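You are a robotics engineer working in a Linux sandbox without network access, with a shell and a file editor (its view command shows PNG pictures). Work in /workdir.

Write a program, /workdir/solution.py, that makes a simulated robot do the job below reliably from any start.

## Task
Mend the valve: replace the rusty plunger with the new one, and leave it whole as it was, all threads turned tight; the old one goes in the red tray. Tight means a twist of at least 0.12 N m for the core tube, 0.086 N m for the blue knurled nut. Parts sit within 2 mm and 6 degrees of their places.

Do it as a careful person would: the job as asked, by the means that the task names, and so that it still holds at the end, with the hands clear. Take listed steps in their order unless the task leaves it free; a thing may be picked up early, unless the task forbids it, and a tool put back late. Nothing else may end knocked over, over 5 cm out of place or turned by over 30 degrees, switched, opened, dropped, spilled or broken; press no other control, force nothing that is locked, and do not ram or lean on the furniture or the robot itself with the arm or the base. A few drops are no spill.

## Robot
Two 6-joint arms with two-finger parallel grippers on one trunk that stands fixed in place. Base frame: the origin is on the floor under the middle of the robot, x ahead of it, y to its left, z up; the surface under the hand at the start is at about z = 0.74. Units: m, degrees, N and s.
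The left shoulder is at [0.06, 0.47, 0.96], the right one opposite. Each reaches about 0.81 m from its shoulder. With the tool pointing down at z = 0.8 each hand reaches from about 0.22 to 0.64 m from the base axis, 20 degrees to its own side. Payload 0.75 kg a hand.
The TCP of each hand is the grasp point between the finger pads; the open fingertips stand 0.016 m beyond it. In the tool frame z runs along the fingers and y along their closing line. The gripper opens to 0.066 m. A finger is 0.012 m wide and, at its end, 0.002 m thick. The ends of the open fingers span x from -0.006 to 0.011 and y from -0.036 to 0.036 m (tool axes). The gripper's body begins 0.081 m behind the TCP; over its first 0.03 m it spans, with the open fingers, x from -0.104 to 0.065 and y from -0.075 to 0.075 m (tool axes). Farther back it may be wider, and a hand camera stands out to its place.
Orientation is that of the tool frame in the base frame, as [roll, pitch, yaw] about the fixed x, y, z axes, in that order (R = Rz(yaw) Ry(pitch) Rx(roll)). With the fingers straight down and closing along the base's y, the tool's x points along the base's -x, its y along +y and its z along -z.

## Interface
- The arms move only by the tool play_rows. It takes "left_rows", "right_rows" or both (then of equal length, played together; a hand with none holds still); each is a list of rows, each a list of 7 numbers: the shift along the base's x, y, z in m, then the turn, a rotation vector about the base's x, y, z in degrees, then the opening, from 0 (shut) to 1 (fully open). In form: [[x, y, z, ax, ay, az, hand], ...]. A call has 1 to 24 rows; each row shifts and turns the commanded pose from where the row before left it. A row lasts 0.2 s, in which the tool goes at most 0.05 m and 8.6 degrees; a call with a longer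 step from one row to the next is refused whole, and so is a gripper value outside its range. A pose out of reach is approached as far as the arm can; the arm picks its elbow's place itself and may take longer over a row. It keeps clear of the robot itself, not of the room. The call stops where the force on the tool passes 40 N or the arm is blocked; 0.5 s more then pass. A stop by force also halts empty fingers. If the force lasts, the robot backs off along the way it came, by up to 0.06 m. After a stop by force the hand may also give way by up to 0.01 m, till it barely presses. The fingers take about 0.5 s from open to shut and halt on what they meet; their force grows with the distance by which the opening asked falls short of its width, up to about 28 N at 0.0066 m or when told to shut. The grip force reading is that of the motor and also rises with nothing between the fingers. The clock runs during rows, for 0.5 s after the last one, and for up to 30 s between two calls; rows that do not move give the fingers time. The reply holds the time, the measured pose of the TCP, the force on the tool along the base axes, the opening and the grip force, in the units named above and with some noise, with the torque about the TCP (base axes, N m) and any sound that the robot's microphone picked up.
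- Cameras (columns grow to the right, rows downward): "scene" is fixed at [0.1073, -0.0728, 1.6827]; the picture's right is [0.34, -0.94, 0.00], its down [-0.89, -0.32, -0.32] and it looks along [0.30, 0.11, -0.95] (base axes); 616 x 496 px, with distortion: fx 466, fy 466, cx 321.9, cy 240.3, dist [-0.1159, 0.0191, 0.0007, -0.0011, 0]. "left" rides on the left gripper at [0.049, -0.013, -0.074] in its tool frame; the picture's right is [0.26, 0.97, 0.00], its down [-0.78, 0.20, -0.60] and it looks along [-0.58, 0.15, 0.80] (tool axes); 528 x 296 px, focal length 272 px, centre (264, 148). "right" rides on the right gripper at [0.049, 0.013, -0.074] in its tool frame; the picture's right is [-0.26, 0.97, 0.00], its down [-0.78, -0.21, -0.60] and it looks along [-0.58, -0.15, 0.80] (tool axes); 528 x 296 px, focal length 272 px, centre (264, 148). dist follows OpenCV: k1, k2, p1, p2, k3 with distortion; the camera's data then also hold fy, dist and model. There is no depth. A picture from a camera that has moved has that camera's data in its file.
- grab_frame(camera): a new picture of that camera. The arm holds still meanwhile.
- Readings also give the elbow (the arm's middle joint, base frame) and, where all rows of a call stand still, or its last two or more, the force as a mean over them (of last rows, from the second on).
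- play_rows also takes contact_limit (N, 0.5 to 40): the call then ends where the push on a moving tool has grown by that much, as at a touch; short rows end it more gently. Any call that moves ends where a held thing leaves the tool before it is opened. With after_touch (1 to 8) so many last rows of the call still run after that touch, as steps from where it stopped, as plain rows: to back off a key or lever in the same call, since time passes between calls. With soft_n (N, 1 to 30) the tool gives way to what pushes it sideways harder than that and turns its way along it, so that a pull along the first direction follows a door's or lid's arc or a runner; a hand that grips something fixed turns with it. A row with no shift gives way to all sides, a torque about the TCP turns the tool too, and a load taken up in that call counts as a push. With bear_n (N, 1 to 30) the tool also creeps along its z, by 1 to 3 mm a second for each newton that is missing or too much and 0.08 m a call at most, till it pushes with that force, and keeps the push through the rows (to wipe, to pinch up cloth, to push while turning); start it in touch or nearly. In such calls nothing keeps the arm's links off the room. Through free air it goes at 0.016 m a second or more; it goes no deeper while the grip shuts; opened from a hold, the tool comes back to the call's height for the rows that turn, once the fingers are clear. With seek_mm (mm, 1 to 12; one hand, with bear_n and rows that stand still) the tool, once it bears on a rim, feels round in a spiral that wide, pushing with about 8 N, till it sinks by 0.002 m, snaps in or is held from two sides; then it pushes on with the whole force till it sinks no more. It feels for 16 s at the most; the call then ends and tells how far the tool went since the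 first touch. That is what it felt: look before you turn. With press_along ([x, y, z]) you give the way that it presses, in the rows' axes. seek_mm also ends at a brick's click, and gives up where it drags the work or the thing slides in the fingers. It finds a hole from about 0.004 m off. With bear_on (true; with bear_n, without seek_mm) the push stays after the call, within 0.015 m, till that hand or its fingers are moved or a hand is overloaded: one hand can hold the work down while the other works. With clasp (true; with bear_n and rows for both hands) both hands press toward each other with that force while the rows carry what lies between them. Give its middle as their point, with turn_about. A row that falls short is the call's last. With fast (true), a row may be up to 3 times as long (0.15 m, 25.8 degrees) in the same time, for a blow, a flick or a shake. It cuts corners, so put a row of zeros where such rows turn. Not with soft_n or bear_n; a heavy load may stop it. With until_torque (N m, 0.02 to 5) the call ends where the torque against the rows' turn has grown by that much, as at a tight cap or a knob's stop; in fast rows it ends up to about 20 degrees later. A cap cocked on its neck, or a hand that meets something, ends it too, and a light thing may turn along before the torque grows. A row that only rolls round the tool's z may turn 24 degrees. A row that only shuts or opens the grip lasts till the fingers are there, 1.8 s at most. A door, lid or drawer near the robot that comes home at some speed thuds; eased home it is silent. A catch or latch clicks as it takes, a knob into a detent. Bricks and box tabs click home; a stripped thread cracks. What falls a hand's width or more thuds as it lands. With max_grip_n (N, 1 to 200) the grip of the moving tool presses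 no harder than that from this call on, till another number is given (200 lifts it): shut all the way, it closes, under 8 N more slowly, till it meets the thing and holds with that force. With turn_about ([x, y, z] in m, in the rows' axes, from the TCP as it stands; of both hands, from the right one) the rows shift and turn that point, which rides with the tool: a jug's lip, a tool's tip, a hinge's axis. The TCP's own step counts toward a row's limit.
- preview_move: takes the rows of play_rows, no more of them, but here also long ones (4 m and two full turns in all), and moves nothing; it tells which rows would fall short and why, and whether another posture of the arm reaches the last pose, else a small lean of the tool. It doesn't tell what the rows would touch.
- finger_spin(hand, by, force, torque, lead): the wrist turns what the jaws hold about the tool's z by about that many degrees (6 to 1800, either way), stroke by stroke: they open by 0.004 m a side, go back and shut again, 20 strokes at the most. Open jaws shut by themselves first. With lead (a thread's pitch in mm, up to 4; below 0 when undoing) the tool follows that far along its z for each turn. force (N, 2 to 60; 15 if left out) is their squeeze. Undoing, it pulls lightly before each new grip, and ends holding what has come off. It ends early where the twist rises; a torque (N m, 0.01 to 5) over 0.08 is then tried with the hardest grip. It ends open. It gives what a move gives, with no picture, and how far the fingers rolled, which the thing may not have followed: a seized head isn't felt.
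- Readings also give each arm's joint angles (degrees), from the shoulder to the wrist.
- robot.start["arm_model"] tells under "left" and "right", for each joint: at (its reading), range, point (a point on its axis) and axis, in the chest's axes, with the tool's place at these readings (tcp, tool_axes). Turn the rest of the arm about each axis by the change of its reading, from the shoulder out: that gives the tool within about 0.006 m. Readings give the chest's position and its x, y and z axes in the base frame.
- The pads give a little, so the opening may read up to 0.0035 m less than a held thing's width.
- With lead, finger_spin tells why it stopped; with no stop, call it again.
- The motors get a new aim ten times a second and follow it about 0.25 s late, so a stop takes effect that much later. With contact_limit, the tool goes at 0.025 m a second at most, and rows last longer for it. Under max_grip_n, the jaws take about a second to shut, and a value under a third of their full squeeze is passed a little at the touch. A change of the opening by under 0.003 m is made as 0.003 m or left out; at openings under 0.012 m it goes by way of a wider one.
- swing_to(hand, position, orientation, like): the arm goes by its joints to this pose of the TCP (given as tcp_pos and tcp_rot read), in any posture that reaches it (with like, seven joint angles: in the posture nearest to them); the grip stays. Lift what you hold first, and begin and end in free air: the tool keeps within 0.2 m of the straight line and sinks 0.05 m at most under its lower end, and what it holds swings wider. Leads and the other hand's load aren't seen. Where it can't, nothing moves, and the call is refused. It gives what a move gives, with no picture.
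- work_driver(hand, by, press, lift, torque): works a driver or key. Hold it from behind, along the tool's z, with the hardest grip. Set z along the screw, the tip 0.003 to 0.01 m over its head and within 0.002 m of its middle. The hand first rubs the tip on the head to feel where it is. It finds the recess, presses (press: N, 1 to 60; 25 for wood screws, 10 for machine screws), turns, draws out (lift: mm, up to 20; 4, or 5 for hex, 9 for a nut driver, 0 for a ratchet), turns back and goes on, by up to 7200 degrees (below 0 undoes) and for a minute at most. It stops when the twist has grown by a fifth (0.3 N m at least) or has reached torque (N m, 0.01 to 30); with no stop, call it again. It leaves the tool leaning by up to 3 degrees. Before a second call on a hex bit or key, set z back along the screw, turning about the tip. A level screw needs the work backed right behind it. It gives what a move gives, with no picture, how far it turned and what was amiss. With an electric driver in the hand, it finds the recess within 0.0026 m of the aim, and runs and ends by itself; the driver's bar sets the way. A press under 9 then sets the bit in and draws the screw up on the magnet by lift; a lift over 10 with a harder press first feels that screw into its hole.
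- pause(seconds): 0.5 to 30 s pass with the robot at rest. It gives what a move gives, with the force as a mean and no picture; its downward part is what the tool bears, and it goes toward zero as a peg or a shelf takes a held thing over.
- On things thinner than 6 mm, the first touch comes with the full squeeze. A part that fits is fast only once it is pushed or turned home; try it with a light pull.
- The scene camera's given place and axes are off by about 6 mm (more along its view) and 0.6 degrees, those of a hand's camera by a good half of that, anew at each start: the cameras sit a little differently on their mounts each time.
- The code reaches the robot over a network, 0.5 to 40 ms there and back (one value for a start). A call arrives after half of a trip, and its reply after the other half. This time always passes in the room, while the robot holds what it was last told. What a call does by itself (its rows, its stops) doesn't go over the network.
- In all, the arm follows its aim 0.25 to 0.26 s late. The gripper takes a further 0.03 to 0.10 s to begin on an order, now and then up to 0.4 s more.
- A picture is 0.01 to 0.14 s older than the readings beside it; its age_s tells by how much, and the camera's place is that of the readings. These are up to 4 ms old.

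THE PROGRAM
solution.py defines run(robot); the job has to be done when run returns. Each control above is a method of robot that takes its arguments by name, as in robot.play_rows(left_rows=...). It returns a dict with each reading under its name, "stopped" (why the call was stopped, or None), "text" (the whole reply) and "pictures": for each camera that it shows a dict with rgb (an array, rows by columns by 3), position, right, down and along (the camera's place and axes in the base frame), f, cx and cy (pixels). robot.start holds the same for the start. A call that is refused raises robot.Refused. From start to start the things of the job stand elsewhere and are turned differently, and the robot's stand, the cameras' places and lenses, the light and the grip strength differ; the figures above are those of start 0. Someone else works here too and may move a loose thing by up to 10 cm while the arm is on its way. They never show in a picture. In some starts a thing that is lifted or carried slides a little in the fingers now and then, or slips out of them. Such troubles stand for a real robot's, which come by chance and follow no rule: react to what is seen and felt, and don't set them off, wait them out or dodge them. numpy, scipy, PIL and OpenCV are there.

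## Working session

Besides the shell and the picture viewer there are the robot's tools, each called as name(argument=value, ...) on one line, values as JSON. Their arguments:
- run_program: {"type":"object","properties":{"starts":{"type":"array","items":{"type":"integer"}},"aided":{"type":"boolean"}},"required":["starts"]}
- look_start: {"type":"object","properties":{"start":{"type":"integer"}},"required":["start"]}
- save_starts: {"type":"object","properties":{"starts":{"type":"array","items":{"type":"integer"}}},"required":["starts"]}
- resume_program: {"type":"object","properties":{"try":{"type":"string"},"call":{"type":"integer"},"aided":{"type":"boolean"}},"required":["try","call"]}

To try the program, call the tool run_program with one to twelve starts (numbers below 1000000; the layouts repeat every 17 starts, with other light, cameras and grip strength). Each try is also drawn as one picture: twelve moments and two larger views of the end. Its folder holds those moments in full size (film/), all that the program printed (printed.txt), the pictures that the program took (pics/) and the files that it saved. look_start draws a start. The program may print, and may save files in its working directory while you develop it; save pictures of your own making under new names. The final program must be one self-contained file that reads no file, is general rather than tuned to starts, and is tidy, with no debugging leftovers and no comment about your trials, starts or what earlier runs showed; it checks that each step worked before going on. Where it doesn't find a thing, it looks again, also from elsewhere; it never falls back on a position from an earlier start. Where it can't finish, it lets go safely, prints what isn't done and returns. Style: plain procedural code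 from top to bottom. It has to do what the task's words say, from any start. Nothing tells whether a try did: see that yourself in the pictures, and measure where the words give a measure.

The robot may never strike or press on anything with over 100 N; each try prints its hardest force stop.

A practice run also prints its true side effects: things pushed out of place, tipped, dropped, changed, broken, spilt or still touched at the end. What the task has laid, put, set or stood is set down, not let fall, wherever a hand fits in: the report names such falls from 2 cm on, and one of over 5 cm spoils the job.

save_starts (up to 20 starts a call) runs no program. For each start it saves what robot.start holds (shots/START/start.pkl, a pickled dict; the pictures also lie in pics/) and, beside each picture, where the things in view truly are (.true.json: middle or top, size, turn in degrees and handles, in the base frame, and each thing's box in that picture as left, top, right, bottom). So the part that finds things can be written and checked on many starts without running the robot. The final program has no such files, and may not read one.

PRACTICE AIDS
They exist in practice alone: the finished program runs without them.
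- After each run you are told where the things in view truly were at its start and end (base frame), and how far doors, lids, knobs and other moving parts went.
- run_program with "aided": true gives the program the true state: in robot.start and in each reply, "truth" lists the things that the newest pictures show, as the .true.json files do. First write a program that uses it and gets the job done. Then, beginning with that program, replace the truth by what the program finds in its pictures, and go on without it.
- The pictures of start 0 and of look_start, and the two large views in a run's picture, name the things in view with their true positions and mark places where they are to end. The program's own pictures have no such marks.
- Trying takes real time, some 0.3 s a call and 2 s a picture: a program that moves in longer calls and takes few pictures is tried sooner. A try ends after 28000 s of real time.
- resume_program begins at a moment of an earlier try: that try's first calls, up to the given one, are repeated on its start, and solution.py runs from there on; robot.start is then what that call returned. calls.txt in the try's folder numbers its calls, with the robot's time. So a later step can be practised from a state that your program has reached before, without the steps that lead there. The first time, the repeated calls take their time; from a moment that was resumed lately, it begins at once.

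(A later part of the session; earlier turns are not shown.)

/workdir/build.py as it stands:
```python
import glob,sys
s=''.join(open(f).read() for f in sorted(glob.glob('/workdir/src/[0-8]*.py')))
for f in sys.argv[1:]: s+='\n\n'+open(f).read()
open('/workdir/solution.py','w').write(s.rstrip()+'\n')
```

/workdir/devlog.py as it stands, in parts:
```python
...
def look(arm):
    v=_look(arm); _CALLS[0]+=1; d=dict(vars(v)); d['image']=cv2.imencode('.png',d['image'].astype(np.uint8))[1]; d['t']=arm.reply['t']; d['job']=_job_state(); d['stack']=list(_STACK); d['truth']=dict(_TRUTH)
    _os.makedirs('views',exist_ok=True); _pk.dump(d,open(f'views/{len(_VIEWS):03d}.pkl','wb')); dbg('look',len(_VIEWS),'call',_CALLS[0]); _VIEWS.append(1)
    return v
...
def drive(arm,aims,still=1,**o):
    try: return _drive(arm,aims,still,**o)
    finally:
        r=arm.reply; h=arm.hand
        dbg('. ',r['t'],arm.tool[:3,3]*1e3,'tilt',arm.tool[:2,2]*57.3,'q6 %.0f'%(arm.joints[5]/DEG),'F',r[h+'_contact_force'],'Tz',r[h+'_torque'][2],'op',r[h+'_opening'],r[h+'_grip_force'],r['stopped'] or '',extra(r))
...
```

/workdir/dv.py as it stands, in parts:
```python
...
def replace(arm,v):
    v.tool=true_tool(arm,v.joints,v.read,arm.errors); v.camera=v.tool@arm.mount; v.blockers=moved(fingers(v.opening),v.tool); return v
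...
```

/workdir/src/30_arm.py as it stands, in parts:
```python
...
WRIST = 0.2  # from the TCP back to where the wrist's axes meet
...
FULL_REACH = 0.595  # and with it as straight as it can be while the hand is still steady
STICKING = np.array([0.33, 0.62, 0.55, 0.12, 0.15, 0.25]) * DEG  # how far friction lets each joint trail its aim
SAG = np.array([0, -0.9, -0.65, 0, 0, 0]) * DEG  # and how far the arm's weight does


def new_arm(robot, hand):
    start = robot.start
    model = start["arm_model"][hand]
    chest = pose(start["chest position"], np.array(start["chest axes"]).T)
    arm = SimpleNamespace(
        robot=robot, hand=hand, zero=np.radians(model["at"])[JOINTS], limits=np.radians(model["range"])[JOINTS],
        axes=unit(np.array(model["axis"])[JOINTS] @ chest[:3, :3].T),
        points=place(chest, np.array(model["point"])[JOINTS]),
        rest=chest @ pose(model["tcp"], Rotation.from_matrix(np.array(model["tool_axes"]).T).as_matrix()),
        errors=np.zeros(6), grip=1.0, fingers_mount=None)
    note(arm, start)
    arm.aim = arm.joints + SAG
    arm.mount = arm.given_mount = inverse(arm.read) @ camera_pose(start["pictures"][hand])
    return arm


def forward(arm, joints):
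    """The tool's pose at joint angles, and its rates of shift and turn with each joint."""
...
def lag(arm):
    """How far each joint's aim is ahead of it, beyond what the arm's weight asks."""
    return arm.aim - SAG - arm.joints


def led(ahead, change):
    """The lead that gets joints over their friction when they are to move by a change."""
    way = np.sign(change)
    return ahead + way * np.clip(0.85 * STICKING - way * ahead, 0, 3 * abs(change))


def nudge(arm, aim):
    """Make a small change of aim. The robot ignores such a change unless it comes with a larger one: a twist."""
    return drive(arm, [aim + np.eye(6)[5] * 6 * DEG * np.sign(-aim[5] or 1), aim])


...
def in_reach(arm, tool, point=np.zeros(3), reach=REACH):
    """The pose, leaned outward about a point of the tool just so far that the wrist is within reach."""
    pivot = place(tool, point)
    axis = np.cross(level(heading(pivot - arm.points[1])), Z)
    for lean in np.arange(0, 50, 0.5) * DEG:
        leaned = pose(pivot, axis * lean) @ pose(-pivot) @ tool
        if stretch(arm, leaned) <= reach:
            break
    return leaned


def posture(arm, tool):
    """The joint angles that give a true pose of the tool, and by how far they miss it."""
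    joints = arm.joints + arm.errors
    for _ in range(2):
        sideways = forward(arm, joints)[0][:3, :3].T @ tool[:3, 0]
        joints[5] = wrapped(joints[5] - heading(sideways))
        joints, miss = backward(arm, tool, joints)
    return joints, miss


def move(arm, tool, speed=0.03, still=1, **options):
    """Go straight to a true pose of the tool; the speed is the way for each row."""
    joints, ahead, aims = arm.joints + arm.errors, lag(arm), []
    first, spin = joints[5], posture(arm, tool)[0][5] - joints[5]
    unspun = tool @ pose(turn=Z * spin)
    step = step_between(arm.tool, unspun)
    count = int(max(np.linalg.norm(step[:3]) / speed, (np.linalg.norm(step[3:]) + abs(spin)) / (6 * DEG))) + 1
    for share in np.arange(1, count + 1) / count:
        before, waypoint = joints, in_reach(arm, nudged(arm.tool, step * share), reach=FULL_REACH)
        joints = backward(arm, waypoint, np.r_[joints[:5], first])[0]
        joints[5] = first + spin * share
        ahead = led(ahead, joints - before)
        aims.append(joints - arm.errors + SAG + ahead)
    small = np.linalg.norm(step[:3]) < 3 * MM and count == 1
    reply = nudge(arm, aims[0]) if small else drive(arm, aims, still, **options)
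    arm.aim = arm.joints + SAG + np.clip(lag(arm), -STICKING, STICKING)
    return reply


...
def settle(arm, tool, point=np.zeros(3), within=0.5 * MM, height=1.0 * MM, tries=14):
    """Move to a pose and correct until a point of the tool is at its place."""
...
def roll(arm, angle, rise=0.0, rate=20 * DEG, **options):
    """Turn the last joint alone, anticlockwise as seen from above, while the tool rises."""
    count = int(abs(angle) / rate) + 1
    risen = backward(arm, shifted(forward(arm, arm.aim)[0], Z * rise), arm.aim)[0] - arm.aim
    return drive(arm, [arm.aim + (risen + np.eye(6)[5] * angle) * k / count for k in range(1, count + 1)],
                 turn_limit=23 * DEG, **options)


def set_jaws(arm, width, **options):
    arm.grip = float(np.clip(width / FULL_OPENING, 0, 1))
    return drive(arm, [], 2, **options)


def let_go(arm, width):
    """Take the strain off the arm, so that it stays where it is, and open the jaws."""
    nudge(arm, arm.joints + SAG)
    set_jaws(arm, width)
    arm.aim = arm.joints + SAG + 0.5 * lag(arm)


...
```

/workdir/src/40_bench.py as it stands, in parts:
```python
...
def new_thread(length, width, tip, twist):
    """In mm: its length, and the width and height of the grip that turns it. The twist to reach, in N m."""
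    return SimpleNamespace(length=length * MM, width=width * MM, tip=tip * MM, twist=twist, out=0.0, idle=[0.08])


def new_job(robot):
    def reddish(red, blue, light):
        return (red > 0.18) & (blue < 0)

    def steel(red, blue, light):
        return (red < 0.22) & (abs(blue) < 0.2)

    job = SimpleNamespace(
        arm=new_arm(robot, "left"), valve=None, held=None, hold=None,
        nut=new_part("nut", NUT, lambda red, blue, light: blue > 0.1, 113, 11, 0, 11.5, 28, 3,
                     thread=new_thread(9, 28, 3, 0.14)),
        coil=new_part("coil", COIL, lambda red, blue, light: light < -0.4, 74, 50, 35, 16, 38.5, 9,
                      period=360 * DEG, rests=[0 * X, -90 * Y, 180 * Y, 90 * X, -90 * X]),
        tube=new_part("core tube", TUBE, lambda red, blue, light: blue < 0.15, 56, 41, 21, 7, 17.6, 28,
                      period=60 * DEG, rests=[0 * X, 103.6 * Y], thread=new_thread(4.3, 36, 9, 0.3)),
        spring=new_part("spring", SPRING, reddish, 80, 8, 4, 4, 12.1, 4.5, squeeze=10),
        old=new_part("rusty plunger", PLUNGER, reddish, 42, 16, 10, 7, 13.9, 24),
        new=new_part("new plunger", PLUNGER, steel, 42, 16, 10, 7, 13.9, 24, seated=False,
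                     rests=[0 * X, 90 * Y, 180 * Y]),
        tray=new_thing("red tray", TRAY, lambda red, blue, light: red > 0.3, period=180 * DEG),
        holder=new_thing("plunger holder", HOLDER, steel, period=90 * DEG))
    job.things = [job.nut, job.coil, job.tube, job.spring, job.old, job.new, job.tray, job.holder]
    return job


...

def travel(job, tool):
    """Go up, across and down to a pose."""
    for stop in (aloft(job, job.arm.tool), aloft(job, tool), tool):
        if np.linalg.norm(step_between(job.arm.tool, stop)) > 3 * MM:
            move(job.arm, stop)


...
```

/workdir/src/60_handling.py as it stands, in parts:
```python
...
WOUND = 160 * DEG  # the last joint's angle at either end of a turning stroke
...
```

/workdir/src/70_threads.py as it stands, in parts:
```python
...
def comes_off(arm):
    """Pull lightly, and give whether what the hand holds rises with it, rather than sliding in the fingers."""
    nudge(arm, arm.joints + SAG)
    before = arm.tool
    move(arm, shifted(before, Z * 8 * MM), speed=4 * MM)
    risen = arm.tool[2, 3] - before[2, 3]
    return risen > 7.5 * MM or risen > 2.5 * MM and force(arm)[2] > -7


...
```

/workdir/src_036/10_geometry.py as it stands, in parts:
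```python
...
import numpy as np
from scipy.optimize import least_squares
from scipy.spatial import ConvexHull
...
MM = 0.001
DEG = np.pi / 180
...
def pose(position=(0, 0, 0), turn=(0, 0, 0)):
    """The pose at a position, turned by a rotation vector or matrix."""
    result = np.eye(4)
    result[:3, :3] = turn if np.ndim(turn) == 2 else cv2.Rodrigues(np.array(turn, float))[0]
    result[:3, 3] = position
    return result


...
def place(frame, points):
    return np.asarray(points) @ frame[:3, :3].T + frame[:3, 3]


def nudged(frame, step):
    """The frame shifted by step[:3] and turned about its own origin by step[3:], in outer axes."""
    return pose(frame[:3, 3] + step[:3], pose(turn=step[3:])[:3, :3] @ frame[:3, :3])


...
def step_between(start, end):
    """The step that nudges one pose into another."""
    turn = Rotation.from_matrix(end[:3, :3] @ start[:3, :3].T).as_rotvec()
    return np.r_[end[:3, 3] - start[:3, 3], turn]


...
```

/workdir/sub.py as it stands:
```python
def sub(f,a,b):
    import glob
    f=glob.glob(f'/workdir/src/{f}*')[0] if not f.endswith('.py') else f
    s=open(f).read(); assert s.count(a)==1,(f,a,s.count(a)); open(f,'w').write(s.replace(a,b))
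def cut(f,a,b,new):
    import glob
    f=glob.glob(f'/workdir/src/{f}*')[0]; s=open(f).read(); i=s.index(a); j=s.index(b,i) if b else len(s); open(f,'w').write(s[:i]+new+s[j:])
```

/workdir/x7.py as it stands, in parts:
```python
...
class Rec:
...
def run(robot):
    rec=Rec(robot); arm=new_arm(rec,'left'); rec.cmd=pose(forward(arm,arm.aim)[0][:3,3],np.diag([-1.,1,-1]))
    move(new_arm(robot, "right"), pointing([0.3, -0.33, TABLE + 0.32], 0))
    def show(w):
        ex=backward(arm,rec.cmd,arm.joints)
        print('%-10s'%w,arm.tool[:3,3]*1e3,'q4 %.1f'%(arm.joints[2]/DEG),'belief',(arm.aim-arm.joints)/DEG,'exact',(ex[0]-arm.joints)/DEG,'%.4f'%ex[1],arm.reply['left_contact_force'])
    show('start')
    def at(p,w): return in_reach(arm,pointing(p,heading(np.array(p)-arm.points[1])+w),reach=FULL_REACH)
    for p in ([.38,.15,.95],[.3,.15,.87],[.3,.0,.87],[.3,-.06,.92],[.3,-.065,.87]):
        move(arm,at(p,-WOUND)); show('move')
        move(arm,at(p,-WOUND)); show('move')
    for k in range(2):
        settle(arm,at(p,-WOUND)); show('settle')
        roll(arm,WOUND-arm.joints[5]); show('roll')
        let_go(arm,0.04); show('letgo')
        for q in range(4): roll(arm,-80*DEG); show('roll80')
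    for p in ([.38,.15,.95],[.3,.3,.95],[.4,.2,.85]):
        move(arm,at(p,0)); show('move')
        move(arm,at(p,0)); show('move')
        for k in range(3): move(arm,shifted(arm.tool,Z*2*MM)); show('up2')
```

```bash
cd /workdir; cat runs/039_start9/printed.txt
```

```text
start      [ 368.9  196.4 1010.8] q4 84.5 belief [ 0.   -0.9  -0.65  0.    0.    0.  ] exact [-0.03 -0.61 -1.05  0.07  0.53  0.07] 0.0000 [0.2, -1.0, 0.4]
move       [378.9 150.2 948.7] q4 83.9 belief [ 0.27 -0.28 -1.2  -0.03  0.15 -0.18] exact [ 0.23 -0.28 -1.51  0.06  0.22 -0.14] 0.0000 [-4.2, 3.5, 0.0]
move       [380.9 149.9 950.1] q4 83.0 belief [ 0.23 -0.33 -1.1   0.12  0.15 -0.25] exact [ 0.19 -0.33 -1.42  0.26  0.29 -0.27] 0.0000 [-3.8, 4.9, -0.8]
move       [299.9 149.5 870.7] q4 104.8 belief [ 0.33 -1.34 -0.17 -0.12 -0.1   0.25] exact [ 0.35 -1.43 -0.38 -0.17  0.03  0.27] 0.0000 [3.7, -3.3, -0.8]
move       [300.1 150.4 870.4] q4 104.9 belief [ 0.22 -0.99 -0.2   0.12 -0.07 -0.25] exact [ 0.24 -1.09 -0.41  0.21  0.06 -0.49] 0.0000 [0.7, -1.3, -0.6]
move       [298.3  -0.6 870.4] q4 65.5 belief [ 0.1  -0.37 -1.04  0.08 -0.04  0.01] exact [ 0.09 -0.36 -1.37  0.16  0.11 -0.22] 0.0000 [-3.2, 7.8, -0.5]
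move       [299.4  -1.1 869.5] q4 65.6 belief [-0.33 -0.44 -0.79  0.12  0.07 -0.17] exact [-0.46 -0.44 -1.12  0.23  0.21 -0.41] 0.0000 [-0.6, 0.0, 1.5]
move       [300.  -60.5 918.9] q4 33.3 belief [ 0.3  -0.39 -1.2  -0.01  0.15 -0.03] exact [ 0.18 -0.09 -2.17  0.1   0.83 -0.22] 0.0000 [-4.1, 9.6, -1.3]
move       [300.4 -59.4 920.2] q4 32.8 belief [ 0.32 -0.6  -0.85  0.01 -0.15 -0.25] exact [ 0.2  -0.3  -1.83  0.12  0.45 -0.5 ] 0.0000 [-3.9, 9.6, -1.0]
move       [299.9 -65.7 870.5] q4 32.4 belief [ 0.33 -0.72 -0.35 -0.04 -0.15 -0.09] exact [ 0.22 -0.52 -1.14  0.06 -0.09 -0.34] 0.0000 [-3.7, 10.0, -0.3]
move       [300.4 -65.2 865.9] q4 33.4 belief [ 0.27 -1.52 -0.36  0.12  0.15 -0.01] exact [ 0.15 -1.55 -1.13  0.27  0.32 -0.26] 0.0000 [4.2, -9.5, 0.3]
settle     [300.2 -64.7 870.7] q4 34.9 belief [ 0.2  -0.55 -0.13  0.   -0.11 -0.32] exact [ 0.08 -1.3  -1.22  0.15  0.19 -0.59] 0.0000 [0.5, -1.5, -0.6]
roll       [296.9 -66.1 865.6] q4 34.1 belief [ 0.18 -1.47  0.68 -1.   -0.55  0.73] exact [-0.26 -1.4  -1.98  0.12  0.98  0.13] 0.0000 [5.5, -12.2, 0.0]
letgo      [295.8 -69.9 874.5] q4 32.1 belief [ 0.06 -0.98  0.35 -0.53 -0.54  0.36] exact [-0.33 -0.86 -1.57  0.07  0.59  0.17] 0.0000 [1.1, -3.0, -0.1]
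roll80     [295.6 -69.5 878.8] q4 28.9 belief [ 0.05 -2.2   3.56 -0.54 -3.28  0.06] exact [-0.4   0.48 -3.4   0.25  1.45 -0.1 ] 0.0000 [-1.6, 4.4, 0.6]
roll80     [298.3 -68.3 879.6] q4 27.2 belief [ 0.09 -2.97  5.24  0.24 -4.55 -0.37] exact [ 0.01  0.8  -3.89 -0.07  1.64 -0.21] 0.0000 [-4.7, 10.3, -0.6]
roll80     [299.8 -67.2 866.7] q4 29.7 belief [ 0.06 -2.96  2.76  0.87 -2.29 -0.86] exact [ 0.17 -1.78 -1.26 -0.01  0.38 -0.55] 0.0000 [5.1, -12.0, 0.3]
roll80     [297.4 -67.1 867.8] q4 32.8 belief [ 0.08 -1.25 -0.38  0.18 -0.23 -0.22] exact [-0.11 -1.56 -1.48  0.2   0.28 -0.22] 0.0000 [1.9, -6.5, -0.7]
settle     [299.6 -64.9 869.4] q4 33.6 belief [-0.03 -1.3  -0.55 -0.02  0.13  0.25] exact [-0.21 -1.59 -1.67 -0.03  0.65  0.28] 0.0000 [2.8, -6.3, -0.5]
roll       [299.  -65.4 869.4] q4 32.4 belief [ 0.03 -1.91  0.65 -0.42 -0.74  0.23] exact [-0.35 -1.83 -1.21  0.16  0.34  0.07] 0.0000 [4.6, -10.2, -0.8]
letgo      [298.6 -65.5 872.2] q4 31.6 belief [ 0.01 -0.95 -0.29 -0.09 -0.35  0.11] exact [-0.36 -0.88 -1.86  0.39  0.43  0.08] 0.0000 [-1.1, 2.8, -0.4]
roll80     [298.2 -66.6 878.8] q4 28.3 belief [ 0.11 -1.99  3.   -0.65 -2.86 -0.44] exact [-0.36  0.59 -3.49  0.16  1.4  -0.52] 0.0000 [-6.1, 9.7, -0.5]
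roll80     [301.1 -65.9 878.9] q4 25.5 belief [ 0.16 -3.43  5.86  0.09 -4.75 -0.56] exact [ 0.02  0.72 -3.76 -0.09  1.56 -0.37] 0.0000 [-3.6, 9.2, 0.6]
roll80     [302.  -64.  865.7] q4 28.6 belief [ 0.13 -3.15  2.78  0.67 -2.37 -0.66] exact [ 0.22 -1.56 -1.78 -0.19  0.55 -0.28] 0.0000 [4.3, -10.8, -1.9]
roll80     [300.7 -64.9 865.6] q4 32.6 belief [ 0.11 -1.08 -1.29  0.26  0.8  -0.59] exact [-0.06 -1.28 -2.33  0.16  1.19 -0.44] 0.0000 [3.2, -8.9, -0.2]
move       [382.5 149.3 953.9] q4 80.8 belief [-0.29 -1.52 -0.1   0.12 -0.15 -0.19] exact [-0.35 -1.52 -0.75  0.09  0.53  0.09] 0.0000 [4.6, -5.1, -0.6]
move       [381.  150.5 950.3] q4 82.9 belief [-0.11 -1.52 -0.1   0.02 -0.15 -0.25] exact [-0.17 -1.59 -0.58 -0.01  0.44 -0.03] 0.0000 [4.3, -4.9, 0.1]
up2        [380.2 151.3 951.7] q4 82.7 belief [-0.11 -1.52 -0.85  0.02 -0.15 -0.25] exact [-0.17 -1.66 -1.35 -0.01  0.4  -0.13] 0.0000 [0.2, -1.3, -2.4]
up2        [380.6 151.1 957.3] q4 81.9 belief [-0.05 -1.38 -0.63 -0.09 -0.15 -0.17] exact [-0.11 -1.51 -1.14 -0.11  0.15 -0.05] 0.0000 [0.6, -0.9, -2.0]
up2        [381.5 149.8 961.3] q4 81.3 belief [-0.08 -1.38 -0.8  -0.09  0.15 -0.25] exact [-0.15 -1.5  -1.32 -0.11  0.47 -0.18] 0.0000 [0.2, -1.0, -1.6]
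move       [301.2 300.4 954.9] q4 120.4 belief [-0.15 -0.75 -0.1   0.   -0.15  0.01] exact [-0.21 -0.99 -0.38 -0.02  0.01  0.09] 0.0000 [3.4, -2.5, 0.5]
move       [300.5 300.6 952.1] q4 120.9 belief [ 0.33 -0.28 -0.37  0.1   0.15  0.25] exact [ 0.35  0.03 -0.64  0.07  0.42  0.42] 0.0000 [0.9, 0.2, 2.6]
up2        [300.5 300.2 953.6] q4 120.6 belief [ 0.26 -0.88 -1.07  0.1   0.15  0.08] exact [ 0.28 -0.57 -1.34  0.07  0.42  0.25] 0.0000 [-0.7, 1.4, -2.8]
up2        [300.5 299.5 956. ] q4 120.4 belief [ 0.23 -1.18 -1.19 -0.01  0.15  0.25] exact [ 0.24 -0.87 -1.46 -0.05  0.65  0.76] 0.0000 [0.6, 0.9, -2.5]
up2        [301.3 299.4 960.6] q4 119.8 belief [ 0.22 -1.31 -0.78  0.12 -0.15 -0.25] exact [ 0.24 -1.01 -1.05  0.08  0.22 -0.5 ] 0.0000 [-0.1, 2.3, -1.8]
move       [401.6 199.1 848.3] q4 96.8 belief [ 0.33 -0.83 -0.72 -0.01 -0.09  0.23] exact [ 0.38 -0.55 -1.13 -0.06  0.45 -0.02] 0.0000 [-3.7, 2.7, 0.3]
move       [399.9 199.9 847.2] q4 97.0 belief [ 0.33 -1.52 -0.1  -0.12 -0.05  0.25] exact [ 0.4  -1.64 -0.37 -0.25  0.49  0.4 ] 0.0000 [3.8, -3.0, -2.3]
up2        [398.7 201.3 847.8] q4 97.0 belief [ 0.24 -1.52 -0.62  0.12 -0.01 -0.25] exact [ 0.32 -1.72 -0.89  0.08  0.53 -0.67] 0.0000 [0.8, -0.6, -2.3]
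up2        [398.5 201.2 850.2] q4 96.9 belief [ 0.25 -1.46 -0.95  0.03  0.08  0.25] exact [ 0.33 -1.65 -1.23 -0.01  0.62  0.79] 0.0000 [0.7, -0.1, -2.2]
up2        [399.1 200.7 853.8] q4 96.5 belief [ 0.21 -1.44 -0.81  0.12 -0.15 -0.25] exact [ 0.28 -1.62 -1.1   0.09  0.33 -0.3 ] 0.0000 [-0.7, 0.3, -3.1]
```

```bash
cd /workdir; rm -rf src_037; cp -r src src_037; cat > e.py <<'E'
from sub import *
sub('30','''SAG = np.array([0, -0.9, -0.65, 0, 0, 0]) * DEG  # and how far the arm's weight does
''','''SAG = np.array([0, -0.9, -0.65, 0, 0, 0]) * DEG  # and how far the arm's weight does
AIM_DOUBT = np.diag([4 * MM] * 3 + [0.6 * DEG] * 3) ** 2  # how well the motors' aim is known from a single reading
''')
sub('30','''    arm.aim = arm.joints + SAG
    arm.mount =''','''    arm.aim, arm.doubt = arm.joints + SAG, AIM_DOUBT
    arm.mount =''')
sub('30','''            arm.aim = arm.joints + SAG
            raise''','''            arm.aim, arm.doubt = arm.joints + SAG, AIM_DOUBT
            raise''')
sub('30','''def led(ahead''','''def learn_aim(arm):
    """Rows only change the motors' aim. Learn where it lies from where the joints come to rest in free air."""
    tool, rates = forward(arm, arm.aim)
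    rates = np.linalg.solve(rates, block_diag(np.eye(3), tool[:3, :3]))
    gain = arm.doubt @ rates.T @ np.linalg.inv(rates @ arm.doubt @ rates.T + np.diag(STICKING ** 2))
    arm.doubt = arm.doubt - gain @ rates @ arm.doubt + AIM_DOUBT / 4000
    arm.aim = arm.aim - rates @ gain @ lag(arm)


def led(ahead''')
sub('10','from scipy.optimize','from scipy.linalg import block_diag\nfrom scipy.optimize')
sub('30','''    reply = nudge(arm, aims[0]) if small else drive(arm, aims, still, **options)
    arm.aim = arm.joints + SAG + np.clip(lag(arm), -STICKING, STICKING)
    return reply
''','''    return nudge(arm, aims[0]) if small else drive(arm, aims, still, **options)
''')
sub('30','''    set_jaws(arm, width)
    arm.aim = arm.joints + SAG + 0.5 * lag(arm)
''','''    set_jaws(arm, width)
''')
sub('40','''    travel(job, tool)
    return look(job.arm)''','''    travel(job, tool)
    learn_aim(job.arm)
    return look(job.arm)''')
cut('30','    for lean in np.arange(0, 50, 0.5) * DEG:','def posture','''    leans = np.arange(0, 50, 0.1)[:, None] * DEG
    wrists = pivot + Rotation.from_rotvec(axis * leans).apply(place(tool, -Z * WRIST) - pivot)
    enough = np.r_[np.linalg.norm(wrists[:-1] - arm.points[1], axis=1) <= reach, True]
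    return pose(pivot, axis * leans[enough.argmax()]) @ pose(-pivot) @ tool


''')
sub('30','nudged(arm.tool, step * share), reach=FULL_REACH)','nudged(arm.tool, step * share), reach=FULL_REACH + 2 * MM)')
sub('40','thread=new_thread(9, 28, 3, 0.14)','thread=new_thread(9, 28, 3.8, 0.14)')
s=open('x7.py').read()
s=s.replace("move(arm,at(p,-WOUND)); show('move')\n        move(arm,at(p,-WOUND)); show('move')","move(arm,at(p,-WOUND)); learn_aim(arm); show('move')")
s=s.replace("    for p in ([.38,.15,.95],[.3,.15","    for w in (0,60,110,-55,-105,5,-150,-90,-30,30,90,150):\n        move(arm,at([.35+w/3000,.1+np.sin(w)*.05,.98+np.cos(w)*.03],w*DEG)); learn_aim(arm); show('view')\n    for p in ([.38,.15,.95],[.3,.15")
s=s.replace("'exact',(ex[0]-arm.joints)/DEG,'%.4f'%ex[1]","'off',step_between(rec.cmd,forward(arm,arm.aim)[0])*np.array([1e3]*3+[57.3]*3)")
open('x7.py','w').write(s)
E
python e.py; python build.py x7.py
```

```text
(no output)
```

run_program(starts=[9], aided=true)

```text
start 9: the program ran to its end; ended at 144 s after 80 calls; force stops 0; side effects: none; picture: runs/040_start9/film.png
truly, at the start (base frame, m): new plunger middle [0.358, 0.055, 0.763], turned -42.0 degrees; black coil middle [0.425, 0.001, 0.834], turned -90.0 degrees; core tube middle [0.425, 0.005, 0.83], turned -90.0 degrees; blue knurled nut middle [0.425, 0.005, 0.86], turned -90.0 degrees; reject tray top [0.508, -0.123, 0.744], turned 121.0 degrees; plunger holder middle [0.395, -0.185, 0.75], turned -90.0 degrees; red tray middle [0.508, -0.123, 0.752], turned 121.0 degrees; red lead middle [0.333, -0.461, 0.745]; blue lead middle [0.363, -0.473, 0.746]
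truly, at the end (base frame, m): new plunger middle [0.358, 0.055, 0.763], turned -42.0 degrees; black coil middle [0.425, 0.001, 0.834], turned -90.0 degrees; core tube middle [0.425, 0.005, 0.83], turned -90.0 degrees; blue knurled nut middle [0.425, 0.005, 0.86], turned -90.0 degrees; reject tray top [0.508, -0.123, 0.744], turned 121.0 degrees; red lead middle [0.333, -0.461, 0.745]; blue lead middle [0.363, -0.473, 0.746]; red tray middle [0.508, -0.123, 0.752], turned 121.0 degrees; plunger holder middle [0.395, -0.185, 0.75], turned -90.0 degrees; blue plug middle [0.386, -0.523, 0.747], turned -90.0 degrees; red plug middle [0.386, -0.569, 0.747], turned -90.0 degrees; valve leaflet middle [0.739, -0.074, 0.873], turned -83.0 degrees
  0.64 -0.62 -0.2  -0.03  0.02] [-2.7, 6.8, -1.0]
roll80     [301.8 -72.3 878.2] q4 28.3 belief [-0.02 -2.14  1.08  0.25 -0.62 -0.5 ] off [-0.15  0.64 -0.62 -0.07  0.19  0.01] [1.6, -4.3, 1.0]
roll80     [301.5 -72.  882.1] q4 27.7 belief [-0.03 -2.09  1.71  0.21 -1.3  -0.41] off [-0.15  0.64 -0.62  0.18  0.1   0.02] [-3.1, 10.1, -1.2]
move       [373.4 152.4 942.3] q4 85.0 belief [-0.61 -1.79 -0.26  0.01  0.31  0.39] off [-0.15  0.64 -0.62 -0.17 -0.11  0.02] [3.5, -4.1, -0.4]
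move       [381.1 151.  953.6] q4 82.9 belief [-0.38 -0.54 -0.95 -0.2   0.09  0.13] off [-0.15  0.64 -0.62 -0.17 -0.11  0.02] [-3.6, 3.7, -1.1]
up2        [382.2 150.8 956.3] q4 82.4 belief [-0.43 -0.89 -0.85  0.1   0.05  0.21] off [-0.15  0.64 -0.62 -0.17 -0.11  0.02] [-1.9, 1.8, -0.6]
up2        [382.6 149.3 959.6] q4 81.8 belief [-0.45 -1.22 -0.75 -0.1   0.04  0.24] off [-0.15  0.64 -0.62 -0.17 -0.11  0.02] [-1.5, 1.3, -0.5]
up2        [384.1 148.4 963. ] q4 81.0 belief [-0.44 -1.57 -0.63  0.   -0.02  0.12] off [-0.15  0.64 -0.62 -0.17 -0.11  0.02] [-1.0, 2.1, -1.7]
move       [298.8 297.7 952.1] q4 120.7 belief [-0.94 -1.16 -0.19  0.11 -0.04 -0.55] off [-0.15  0.64 -0.62 -0.15 -0.14  0.02] [3.1, -2.7, 0.1]
move       [299.4 300.1 949.9] q4 120.9 belief [-0.99 -0.15 -0.45  0.11  0.36 -0.93] off [-0.15  0.64 -0.62 -0.15 -0.14  0.02] [-1.4, 0.9, 1.4]
up2        [299.7 300.4 951.4] q4 120.6 belief [-0.84 -0.79 -1.03 -0.    0.26 -0.63] off [-0.15  0.64 -0.62 -0.15 -0.14  0.02] [-2.6, 0.7, -2.1]
up2        [301.2 300.5 955.4] q4 120.2 belief [-0.59 -0.99 -0.97 -0.11  0.36 -0.74] off [-0.15  0.64 -0.62 -0.15 -0.14  0.02] [1.3, -1.2, -2.2]
up2        [301.  300.6 960.1] q4 119.8 belief [-0.66 -1.01 -1.01 -0.    0.13 -0.65] off [-0.15  0.64 -0.62 -0.15 -0.14  0.02] [0.1, -1.4, -1.9]
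move       [399.6 197.1 849.2] q4 97.1 belief [-0.1  -0.52 -1.04  0.01  0.25 -0.25] off [-0.15  0.64 -0.62 -0.16 -0.12  0.02] [-3.0, 3.8, 0.7]
move       [398.9 197.1 849.5] q4 97.1 belief [-0.53 -1.12 -0.67 -0.25  0.36  0.58] off [-0.15  0.64 -0.62 -0.16 -0.13  0.02] [-0.6, 0.7, 0.0]
up2        [399.2 197.1 851.6] q4 96.6 belief [-0.55 -1.62 -0.65 -0.13 -0.1   0.3 ] off [-0.15  0.64 -0.62 -0.16 -0.13  0.02] [-1.2, 0.9, -2.2]
up2        [399.7 196.9 853. ] q4 96.5 belief [-0.44 -1.71 -0.98 -0.37  0.3   0.73] off [-0.15  0.64 -0.62 -0.16 -0.13  0.02] [-1.0, -0.3, -3.2]
up2        [401.4 196.6 855.5] q4 96.0 belief [-0.47 -1.85 -0.77 -0.02  0.19 -0.18] off [-0.15  0.64 -0.62 -0.16 -0.13  0.02] [0.6, -0.9, -1.9]
```

```bash
cd /workdir; head -28 runs/040_start9/printed.txt
```

```text
start      [ 368.9  196.4 1010.8] q4 84.5 belief [ 0.   -0.9  -0.65  0.    0.    0.  ] off [ 0.    0.    0.   -0.23 -0.36 -0.1 ] [0.2, -1.0, 0.4]
view       [ 349.1   99.7 1009.3] q4 68.4 belief [ 0.11 -0.77 -0.71  0.01 -0.01 -0.03] off [-0.31  1.87  0.39 -0.3  -0.21  0.07] [-4.3, 5.4, -2.4]
view       [368.6  84.  947.1] q4 69.4 belief [-0.29 -0.71 -0.51 -0.02  0.    0.16] off [-1.45  1.38 -0.68  0.   -0.19 -0.18] [-3.2, 2.8, 0.7]
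view       [388.5  97.3 951.6] q4 68.4 belief [-0.18 -1.32 -0.62 -0.03 -0.09  0.16] off [-1.35  0.95 -0.48  0.22 -0.13 -0.29] [-2.5, 3.4, -1.3]
view       [332.9 148.5 979.7] q4 87.8 belief [ 0.27 -1.74  0.12  0.2  -0.15 -0.52] off [-1.1   0.61 -0.67 -0.14  0.06 -0.11] [4.3, -4.8, 0.2]
view       [314.6 149.5 973.7] q4 92.0 belief [ 0.35 -1.4  -0.18 -0.01 -0.07 -0.18] off [-0.51  0.65 -0.67 -0.01  0.18 -0.  ] [3.8, -3.5, -0.2]
view       [352.2  51.7 988.1] q4 56.8 belief [ 0.27 -0.58 -0.87  0.05  0.1   0.31] off [-0.46  1.18 -0.53 -0.18 -0.08 -0.01] [-4.6, 7.0, -1.8]
view       [ 300.3  135.  1000.1] q4 87.3 belief [-0.2  -1.54 -0.15 -0.01  0.02 -0.07] off [-0.52  0.73 -0.73  0.14  0.15 -0.04] [0.8, -2.4, -1.3]
view       [320.9  53.8 965.6] q4 68.6 belief [ 0.2  -0.68 -0.79  0.01  0.32  0.38] off [-0.45  1.24 -0.76 -0.09  0.16 -0.06] [-3.0, 5.4, -2.6]
view       [341.6 146.5 983.3] q4 85.3 belief [-0.42 -2.14  0.56  0.24 -0.29  0.27] off [-0.51  1.03 -0.62 -0.14 -0.03 -0.12] [3.8, -5.5, 0.3]
view       [360.1  48.4 984.4] q4 54.5 belief [ 0.15 -0.71 -0.59  0.19  0.14  0.18] off [-0.54  1.16 -0.6  -0.07 -0.16 -0.12] [-3.5, 7.3, -1.3]
view       [381.1 142.6 964.6] q4 79.0 belief [-0.34 -2.08  0.41  0.13 -0.3  -0.03] off [-0.4   0.91 -0.45  0.17 -0.12 -0.12] [5.0, -5.1, 0.3]
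view       [ 401.1   63.3 1000. ] q4 43.4 belief [ 0.31 -0.78 -0.57  0.09  0.1   0.18] off [-0.38  1.1  -0.47  0.18  0.06 -0.13] [-5.0, 7.3, -2.9]
move       [379.7 146.7 947. ] q4 82.7 belief [-0.57 -1.99  0.15  0.02 -0.01 -0.7 ] off [-0.42  0.65 -0.68  0.08  0.17 -0.1 ] [4.9, -5.7, 0.0]
move       [299.6 148.1 873. ] q4 104.4 belief [ 0.12 -1.81  0.5   0.02 -0.49 -0.25] off [-0.43  0.53 -0.48  0.14  0.18 -0.09] [3.1, -3.9, -1.1]
move       [299.   -2.4 868.3] q4 65.3 belief [-0.01 -0.8  -0.67  0.06  0.24 -0.15] off [-0.36  0.8  -0.45  0.15  0.14 -0.05] [-2.5, 6.8, -0.3]
move       [298.8 -61.2 916.8] q4 32.4 belief [ 0.1  -1.   -0.51  0.16 -0.02 -0.49] off [-0.28  0.72 -0.51  0.17  0.12 -0.01] [-4.5, 9.9, -1.7]
move       [300.3 -66.5 867.5] q4 32.6 belief [ 0.12 -0.84  0.02  0.16  0.02 -0.35] off [-0.15  0.64 -0.62  0.17  0.1   0.02] [0.8, -1.9, 1.9]
settle     [299.2 -63.7 862.6] q4 33.9 belief [ 0.27 -2.34  0.75  0.09 -0.38  0.03] off [-0.15  0.64 -0.62  0.17  0.11  0.02] [4.4, -9.2, -0.1]
roll       [296.8 -64.2 861. ] q4 34.3 belief [ 0.04 -2.32  0.41  0.07 -0.18  0.17] off [-0.15  0.64 -0.62  0.2  -0.03  0.03] [1.4, -4.1, -0.7]
letgo      [297.6 -66.  861.6] q4 32.3 belief [ 0.   -1.88  1.37  0.   -1.05 -0.  ] off [-0.15  0.64 -0.62  0.2  -0.03  0.02] [-2.6, 6.0, 0.2]
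roll80     [297.6 -65.6 858.1] q4 33.3 belief [-0.03 -1.66  0.29  0.13 -0.18 -0.64] off [-0.15  0.64 -0.62  0.   -0.2   0.03] [1.9, -5.0, 0.4]
roll80     [297.7 -66.1 862. ] q4 31.7 belief [-0.03 -2.11  1.91  0.14 -1.52 -0.54] off [-0.15  0.64 -0.62 -0.2  -0.04  0.02] [-2.1, 3.4, 0.3]
roll80     [297.6 -66.5 859.1] q4 32.3 belief [-0.02 -2.11  1.36  0.05 -0.82 -0.52] off [-0.15  0.64 -0.62 -0.07  0.19  0.02] [2.1, -5.0, 1.1]
roll80     [297.4 -65.  853.8] q4 33.5 belief [-0.07 -2.    0.12  0.29  0.04 -0.58] off [-0.15  0.64 -0.62  0.17  0.1   0.02] [3.9, -8.6, -0.5]
settle     [300.6 -68.5 877.7] q4 30.7 belief [ 0.07 -2.59  0.54  0.24 -0.67 -0.6 ] off [-0.15  0.64 -0.62  0.17  0.11  0.02] [-0.3, 2.7, -1.9]
roll       [300.6 -70.8 881.9] q4 30.0 belief [ 0.05 -2.54  1.23 -0.01 -0.74  0.33] off [-0.15  0.64 -0.62  0.2  -0.03  0.03] [3.8, -7.6, 0.5]
letgo      [301.7 -72.3 881.5] q4 29.1 belief [ 0.   -1.43  0.31  0.1  -0.17  0.3 ] off [-0.15  0.64 -0.62  0.2  -0.03  0.03] [2.0, -3.1, 1.1]
```

```bash
cd /workdir; cat > e.py <<'E'
from sub import *
sub('30','''AIM_DOUBT = np.diag([4 * MM] * 3 + [0.6 * DEG] * 3) ** 2  # how well the motors' aim is known from a single reading
''','')
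sub('30','''    arm.aim, arm.doubt = arm.joints + SAG, AIM_DOUBT
    arm.mount =''','''    arm.aim = arm.joints + SAG
    arm.mount =''')
sub('30','''            arm.aim, arm.doubt = arm.joints + SAG, AIM_DOUBT
''','''            arm.aim = arm.joints + SAG
''')
cut('30','def learn_aim','def led','''def learn_aim(arm):
    """The robot doesn't tell the motors' aim, whose place drifts. In free air it can't lead the joints by much."""
    rates = np.linalg.inv(forward(arm, arm.aim)[1]) * np.repeat([3 * MM, 0.12 * DEG], 3)
    gain = rates @ rates.T @ np.linalg.inv(rates @ rates.T + np.diag(STICKING ** 2))
    for _ in range(6):
        arm.aim = arm.aim - gain @ (lag(arm) - np.clip(lag(arm), -STICKING, STICKING))


''')
sub('10','from scipy.linalg import block_diag\n','')
sub('30','''    return nudge(arm, aims[0]) if small else drive(arm, aims, still, **options)
''','''    if small:
        nudge(arm, aims[0])
    else:
        drive(arm, aims, still)
    if free:
        learn_aim(arm)
''')
sub('30','''still=1, **options):
    """Go straight to a true pose of the tool; the speed is the way for each row."""''','''still=1, free=True):
    """Go straight to a true pose of the tool, through free air or not; the speed is the way for each row."""''')
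sub('40','''    learn_aim(job.arm)
''','')
sub('70','speed=4 * MM)','speed=4 * MM, free=False)')
s=open('x7.py').read()
s=s.replace(" learn_aim(arm);","")
s=s.replace("settle(arm,at(p,-WOUND)); show('settle')","show('settle %s'%settle(arm,at(p,-WOUND)))").replace("range(2):\n        show","range(4):\n        show").replace("for q in range(4): roll(arm,-80*DEG); show('roll80')","for q in range(2): roll(arm,-160*DEG); show('roll')")
s=s.replace("    def show(w):","    def show(w,last=[0]):\n        w='%s %.0f'%(w,arm.reply['t']-last[0]); last[0]=arm.reply['t']").replace('%-10s','%-15s')
open('x7.py','w').write(s)
E
python e.py; python build.py x7.py
```

```text
(no output)
```

run_program(starts=[9], aided=true)

```text
start 9: the program ran to its end; ended at 182 s after 102 calls; force stops 0; side effects: none; picture: runs/041_start9/film.png
truly, at the start (base frame, m): new plunger middle [0.358, 0.055, 0.763], turned -42.0 degrees; black coil middle [0.425, 0.001, 0.834], turned -90.0 degrees; core tube middle [0.425, 0.005, 0.83], turned -90.0 degrees; blue knurled nut middle [0.425, 0.005, 0.86], turned -90.0 degrees; reject tray top [0.508, -0.123, 0.744], turned 121.0 degrees; plunger holder middle [0.395, -0.185, 0.75], turned -90.0 degrees; red tray middle [0.508, -0.123, 0.752], turned 121.0 degrees; red lead middle [0.333, -0.461, 0.745]; blue lead middle [0.363, -0.473, 0.746]
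truly, at the end (base frame, m): new plunger middle [0.358, 0.055, 0.763], turned -42.0 degrees; black coil middle [0.425, 0.001, 0.834], turned -90.0 degrees; core tube middle [0.425, 0.005, 0.83], turned -90.0 degrees; blue knurled nut middle [0.425, 0.005, 0.86], turned -90.0 degrees; reject tray top [0.508, -0.123, 0.744], turned 121.0 degrees; red lead middle [0.333, -0.461, 0.745]; blue lead middle [0.363, -0.473, 0.746]; red tray middle [0.508, -0.123, 0.752], turned 121.0 degrees; plunger holder middle [0.395, -0.185, 0.75], turned -90.0 degrees; blue plug middle [0.386, -0.523, 0.747], turned -90.0 degrees; red plug middle [0.386, -0.569, 0.747], turned -90.0 degrees; valve leaflet middle [0.739, -0.074, 0.873], turned -83.0 degrees
.8] q4 31.2 belief [ 0.09 -0.85  0.47  0.11 -1.32 -0.11] off [-4.15  0.97 -3.69 -0.48  0.09  0.16] [-3.6, 5.6, 0.6]
roll 2          [300.9 -66.2 878.9] q4 31.5 belief [ 0.07 -0.95  0.12  0.05 -0.63 -0.22] off [-4.15  0.97 -3.69  0.47  0.09  0.17] [0.9, -3.8, 1.0]
move 8          [382.  152.1 951.2] q4 82.2 belief [-0.37 -1.53 -0.23  0.05 -0.15  0.27] off [-0.1   1.94  0.18 -0.44 -0.05  0.04] [4.7, -5.4, -0.1]
move 1          [377.2 148.9 950.8] q4 82.7 belief [-0.04 -1.55 -0.69  0.06 -0.15 -0.25] off [ 0.5   1.01  3.79 -0.4  -0.    0.04] [4.5, -3.7, 0.3]
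up2 1           [376.7 149.5 952. ] q4 82.9 belief [-0.07 -1.43 -1.18  0.12  0.15 -0.1 ] off [ 0.24  1.44  2.31 -0.38 -0.04  0.04] [1.6, -0.9, -1.3]
up2 1           [375.9 150.1 953.1] q4 82.8 belief [-0.09 -1.55 -1.22  0.12  0.11 -0.02] off [-0.23  1.93  2.5  -0.37 -0.04  0.04] [0.7, -0.5, -2.5]
up2 1           [376.  150.1 954.8] q4 82.5 belief [-0.08 -1.55 -1.22  0.12  0.03  0.09] off [ 0.06  1.63  2.18 -0.37 -0.03  0.04] [-0.1, 1.0, -2.6]
move 2          [297.9 299.7 953.3] q4 120.9 belief [-0.21 -0.75 -0.46  0.12 -0.15 -0.25] off [-1.08  0.18  2.72 -0.2  -0.2   0.07] [2.9, -2.7, 0.3]
move 1          [299.8 301.  951.6] q4 120.8 belief [-0.07 -0.25 -0.98  0.01 -0.13 -0.03] off [-2.35  1.07  3.03 -0.21 -0.22  0.07] [-3.6, 2.3, -1.3]
up2 1           [299.9 300.6 952.8] q4 120.5 belief [-0.06 -0.87 -1.07 -0.1   0.15 -0.17] off [-2.33  1.05  2.87 -0.21 -0.22  0.07] [-0.3, 0.1, -2.5]
up2 1           [300.4 300.6 956.5] q4 120.2 belief [-0.   -0.98 -1.05 -0.1   0.15  0.2 ] off [-2.28  1.02  2.56 -0.22 -0.22  0.07] [0.5, -1.1, -1.8]
up2 1           [300.5 300.6 960.7] q4 119.9 belief [ 0.15 -1.08 -1.02 -0.    0.02 -0.25] off [-2.89  0.15  2.56 -0.21 -0.22  0.11] [0.1, -0.7, -2.5]
move 2          [401.1 200.5 850.4] q4 97.2 belief [ 0.34 -0.31 -1.13 -0.11  0.03  0.16] off [-2.48  0.66  2.56 -0.22 -0.21  0.13] [-3.8, 2.8, 0.2]
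move 1          [400.6 199.9 850.1] q4 96.9 belief [ 0.1  -0.44 -0.89 -0.12 -0.09  0.25] off [-1.09  2.4   2.57 -0.29 -0.16  0.07] [-3.9, 3.5, -0.8]
up2 1           [400.8 199.7 850.6] q4 96.7 belief [ 0.17 -1.27 -1.01 -0.12  0.15 -0.25] off [-1.51  1.93  2.36 -0.29 -0.16  0.09] [0.0, 0.9, -1.8]
up2 1           [401.1 198.9 852.4] q4 96.3 belief [ 0.07 -1.53 -0.91 -0.   -0.05 -0.11] off [-1.23  1.71  2.04 -0.29 -0.16  0.08] [0.4, -0.4, -2.2]
up2 1           [401.9 199.1 854.8] q4 96.1 belief [ 0.42 -1.53 -1.    0.1   0.   -0.3 ] off [-2.56 -0.27  1.87 -0.22 -0.21  0.21] [-0.1, 0.5, -1.9]
```

```bash
cd /workdir; head -39 runs/041_start9/printed.txt | cut -c1-150
```

```text
start 0         [ 368.9  196.4 1010.8] q4 84.5 belief [ 0.   -0.9  -0.65  0.    0.    0.  ] off [ 0.    0.    0.   -0.23 -0.36 -0.1 ] [0.2, -1.0, 0.4]
view 5          [ 349.4  100.  1009.2] q4 68.4 belief [ 0.26 -0.42 -1.2   0.12  0.15 -0.25] off [-0.35 -0.03  0.   -0.36 -0.12 -0.1 ] [-4.3, 5.4, -2.4
view 3          [369.2  85.6 948.5] q4 69.6 belief [-0.26 -0.43 -0.95 -0.12  0.14  0.25] off [ 0.01  0.27  0.   -0.13 -0.3  -0.11] [-2.1, 1.6, 1.0]
view 3          [387.   98.3 948.5] q4 69.2 belief [-0.44 -0.46 -1.11 -0.12  0.15  0.31] off [ 1.44  1.63 -0.84  0.13 -0.27 -0.24] [-2.7, 3.6, -0.3]
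view 7          [330.1 148.7 979.8] q4 88.3 belief [ 0.39 -1.49 -0.27  0.12 -0.06 -0.28] off [-1.16 -0.54 -0.84 -0.15  0.18 -0.12] [3.7, -4.5, 0.0]
view 3          [314.4 149.7 973.1] q4 92.2 belief [ 0.34 -1.17 -0.56  0.1   0.07 -0.  ] off [-0.6  -0.11 -0.84  0.06  0.23 -0.1 ] [2.4, -2.0, -1.2]
view 4          [351.1  53.1 989.2] q4 57.6 belief [ 0.33 -0.26 -1.12 -0.01  0.15  0.2 ] off [-1.22  1.1  -1.11 -0.24 -0.02 -0.09] [-4.6, 6.9, -1.8]
view 7          [ 300.2  136.1 1002.5] q4 87.4 belief [-0.19 -1.26 -0.13  0.03 -0.13 -0.25] off [-1.36  1.01 -1.11  0.21  0.12 -0.09] [2.9, -5.4, 0.3]
view 3          [320.7  55.  967.8] q4 68.4 belief [ 0.11 -0.41 -0.82  0.12 -0.07  0.25] off [-0.25  1.7  -1.11  0.03  0.22 -0.13] [-3.0, 5.3, -2.6]
view 3          [339.5 148.6 986.1] q4 85.7 belief [-0.35 -1.45 -0.19  0.12 -0.15  0.26] off [-0.45  1.26  0.61 -0.11  0.03 -0.16] [4.1, -5.8, 0.8]
view 3          [359.1  50.2 984.5] q4 55.4 belief [ 0.17 -0.28 -1.04  0.09  0.15  0.21] off [-0.73  1.64 -0.82 -0.11 -0.09 -0.15] [-3.4, 7.0, -1.2]
view 3          [379.  144.1 967.4] q4 79.5 belief [-0.34 -1.49 -0.24  0.12 -0.15  0.23] off [-1.21  1.01  0.79  0.1  -0.16 -0.17] [4.5, -4.7, 0.2]
view 3          [ 399.    64.4 1000.7] q4 44.3 belief [ 0.19 -0.31 -1.2   0.12  0.15  0.18] off [-1.3   1.47  0.39  0.29 -0.14 -0.17] [-4.9, 7.1, -2.8
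move 12         [379.4 150.5 948.6] q4 83.4 belief [ 0.01 -1.41 -0.49  0.1   0.07 -0.25] off [-2.86 -0.1   0.4   0.29  0.14 -0.11] [2.4, -2.9, -1.1]
move 2          [302.  151.5 871.7] q4 104.8 belief [ 0.36 -1.31 -0.22 -0.12 -0.15 -0.2 ] off [-0.94  1.15  1.5   0.32  0.1  -0.05] [3.8, -3.8, -0.7]
move 2          [297.5  -0.3 868.4] q4 65.9 belief [ 0.12 -0.42 -1.19 -0.12  0.15  0.1 ] off [-1.23  1.51  0.74  0.31  0.07 -0.05] [-2.3, 6.5, -0.3]
move 1          [299.7 -58.7 919. ] q4 35.0 belief [ 0.27 -0.35 -1.11 -0.02  0.15 -0.15] off [-1.81  2.84 -0.88  0.29  0.04 -0.05] [-4.3, 9.5, -1.5]
move 1          [299.6 -66.2 870.9] q4 32.5 belief [ 0.19 -0.6  -0.69  0.12 -0.15  0.08] off [-1.86  2.94  0.34  0.31  0.05 -0.05] [-4.3, 9.6, -0.2]
settle False 15 [299.5 -62.8 865. ] q4 33.9 belief [ 0.3  -0.5  -1.01 -0.12  0.01 -0.03] off [-3.73  0.23 -0.81  0.45 -0.06  0.04] [-0.9, 1.4, -0.1]
roll 4          [299.4 -63.5 866.8] q4 33.5 belief [ 0.28 -0.51 -0.64 -0.18 -0.19  0.7 ] off [-3.73  0.23 -0.81  0.3  -0.34  0.04] [-0.4, -0.6, 1.0]
letgo 2         [299.2 -62.8 865.6] q4 33.7 belief [ 0.02 -0.94 -0.81 -0.02 -0.03  0.22] off [-3.73  0.23 -0.81  0.3  -0.34  0.04] [1.5, -2.5, 1.1]
roll 3          [300.2 -61.5 861.5] q4 34.6 belief [ 0.05 -0.88 -1.71  0.31  0.58 -0.35] off [-3.73  0.23 -0.81 -0.4   0.22  0.02] [1.1, -2.6, -0.9]
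roll 2          [299.7 -62.4 866.6] q4 33.6 belief [ 0.07 -0.9  -0.69  0.03 -0.21 -0.23] off [-3.73  0.23 -0.81  0.45 -0.07  0.04] [-3.5, 7.8, -0.1]
settle False 15 [300.5 -63.7 874.8] q4 32.9 belief [ 0.3  -1.48 -0.57  0.12 -0.15 -0.24] off [-3.95  1.36 -0.14  0.51  0.07  0.1 ] [-1.3, 4.1, -2.1]
roll 4          [299.7 -63.9 873.5] q4 33.1 belief [ 0.32 -1.53 -0.73 -0.19 -0.01  0.35] off [-3.95  1.36 -0.14  0.43 -0.27  0.11] [-0.8, 2.2, -1.7]
letgo 2         [299.9 -63.7 873.6] q4 33.1 belief [ 0.14 -0.88 -0.66 -0.32 -0.02  0.94] off [-3.95  1.36 -0.14  0.43 -0.27  0.11] [-0.4, 0.4, 1.2]
roll 3          [301.8 -63.  876.8] q4 31.5 belief [ 0.15 -1.4   0.95  0.25 -1.43 -0.36] off [-3.95  1.36 -0.14 -0.5   0.11  0.09] [-4.8, 10.3, -0.7]
roll 2          [300.9 -63.8 869.5] q4 32.7 belief [ 0.16 -1.48 -0.29 -0.11  0.01 -0.04] off [-3.95  1.36 -0.14  0.51  0.07  0.1 ] [1.9, -6.2, 0.2]
settle True 13  [300.  -64.5 869.1] q4 33.5 belief [ 0.3  -1.42 -0.78 -0.    0.19 -0.33] off [-1.88  1.95 -2.2   0.51  0.02  0.12] [3.6, -6.6, -0.9]
roll 4          [299.5 -65.5 871.9] q4 33.0 belief [ 0.24 -1.37 -0.34 -0.1  -0.08  0.3 ] off [-1.88  1.95 -2.2   0.4  -0.32  0.13] [2.2, -2.6, -0.8]
letgo 2         [299.3 -66.  872.9] q4 32.7 belief [ 0.01 -0.99 -0.29 -0.13 -0.22  0.41] off [-1.88  1.95 -2.2   0.4  -0.32  0.13] [2.9, -6.3, 1.0]
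roll 3          [300.5 -65.9 874.4] q4 31.6 belief [ 0.03 -1.39  0.79  0.14 -1.07 -0.47] off [-1.88  1.95 -2.2  -0.49  0.17  0.1 ] [1.8, -2.5, 0.9]
roll 3          [299.1 -65.  865.5] q4 33.4 belief [-0.02 -1.34 -1.01  0.03  0.39 -0.62] off [-1.88  1.95 -2.2   0.51  0.02  0.12] [4.5, -10.6, 0.0]
settle True 4   [300.  -65.3 870.8] q4 33.1 belief [ 0.09 -1.47 -1.04  0.09  0.15 -0.26] off [-4.15  0.97 -3.69  0.47  0.1   0.17] [4.2, -10.5, -0.6]
roll 4          [300.  -66.2 875.4] q4 32.3 belief [ 0.09 -1.43 -0.24 -0.06 -0.43  0.48] off [-4.15  0.97 -3.69  0.42 -0.23  0.19] [0.2, -1.4, -0.7]
letgo 2         [299.9 -66.3 874.4] q4 32.3 belief [ 0.02 -0.99 -0.67 -0.1   0.07  0.72] off [-4.15  0.97 -3.69  0.41 -0.23  0.18] [4.5, -7.8, 0.1]
roll 3          [300.9 -65.3 881.8] q4 31.2 belief [ 0.09 -0.85  0.47  0.11 -1.32 -0.11] off [-4.15  0.97 -3.69 -0.48  0.09  0.16] [-3.6, 5.6, 0.6]
roll 2          [300.9 -66.2 878.9] q4 31.5 belief [ 0.07 -0.95  0.12  0.05 -0.63 -0.22] off [-4.15  0.97 -3.69  0.47  0.09  0.17] [0.9, -3.8, 1.0]
move 8          [382.  152.1 951.2] q4 82.2 belief [-0.37 -1.53 -0.23  0.05 -0.15  0.27] off [-0.1   1.94  0.18 -0.44 -0.05  0.04] [4.7, -5.4, -0.1]
```

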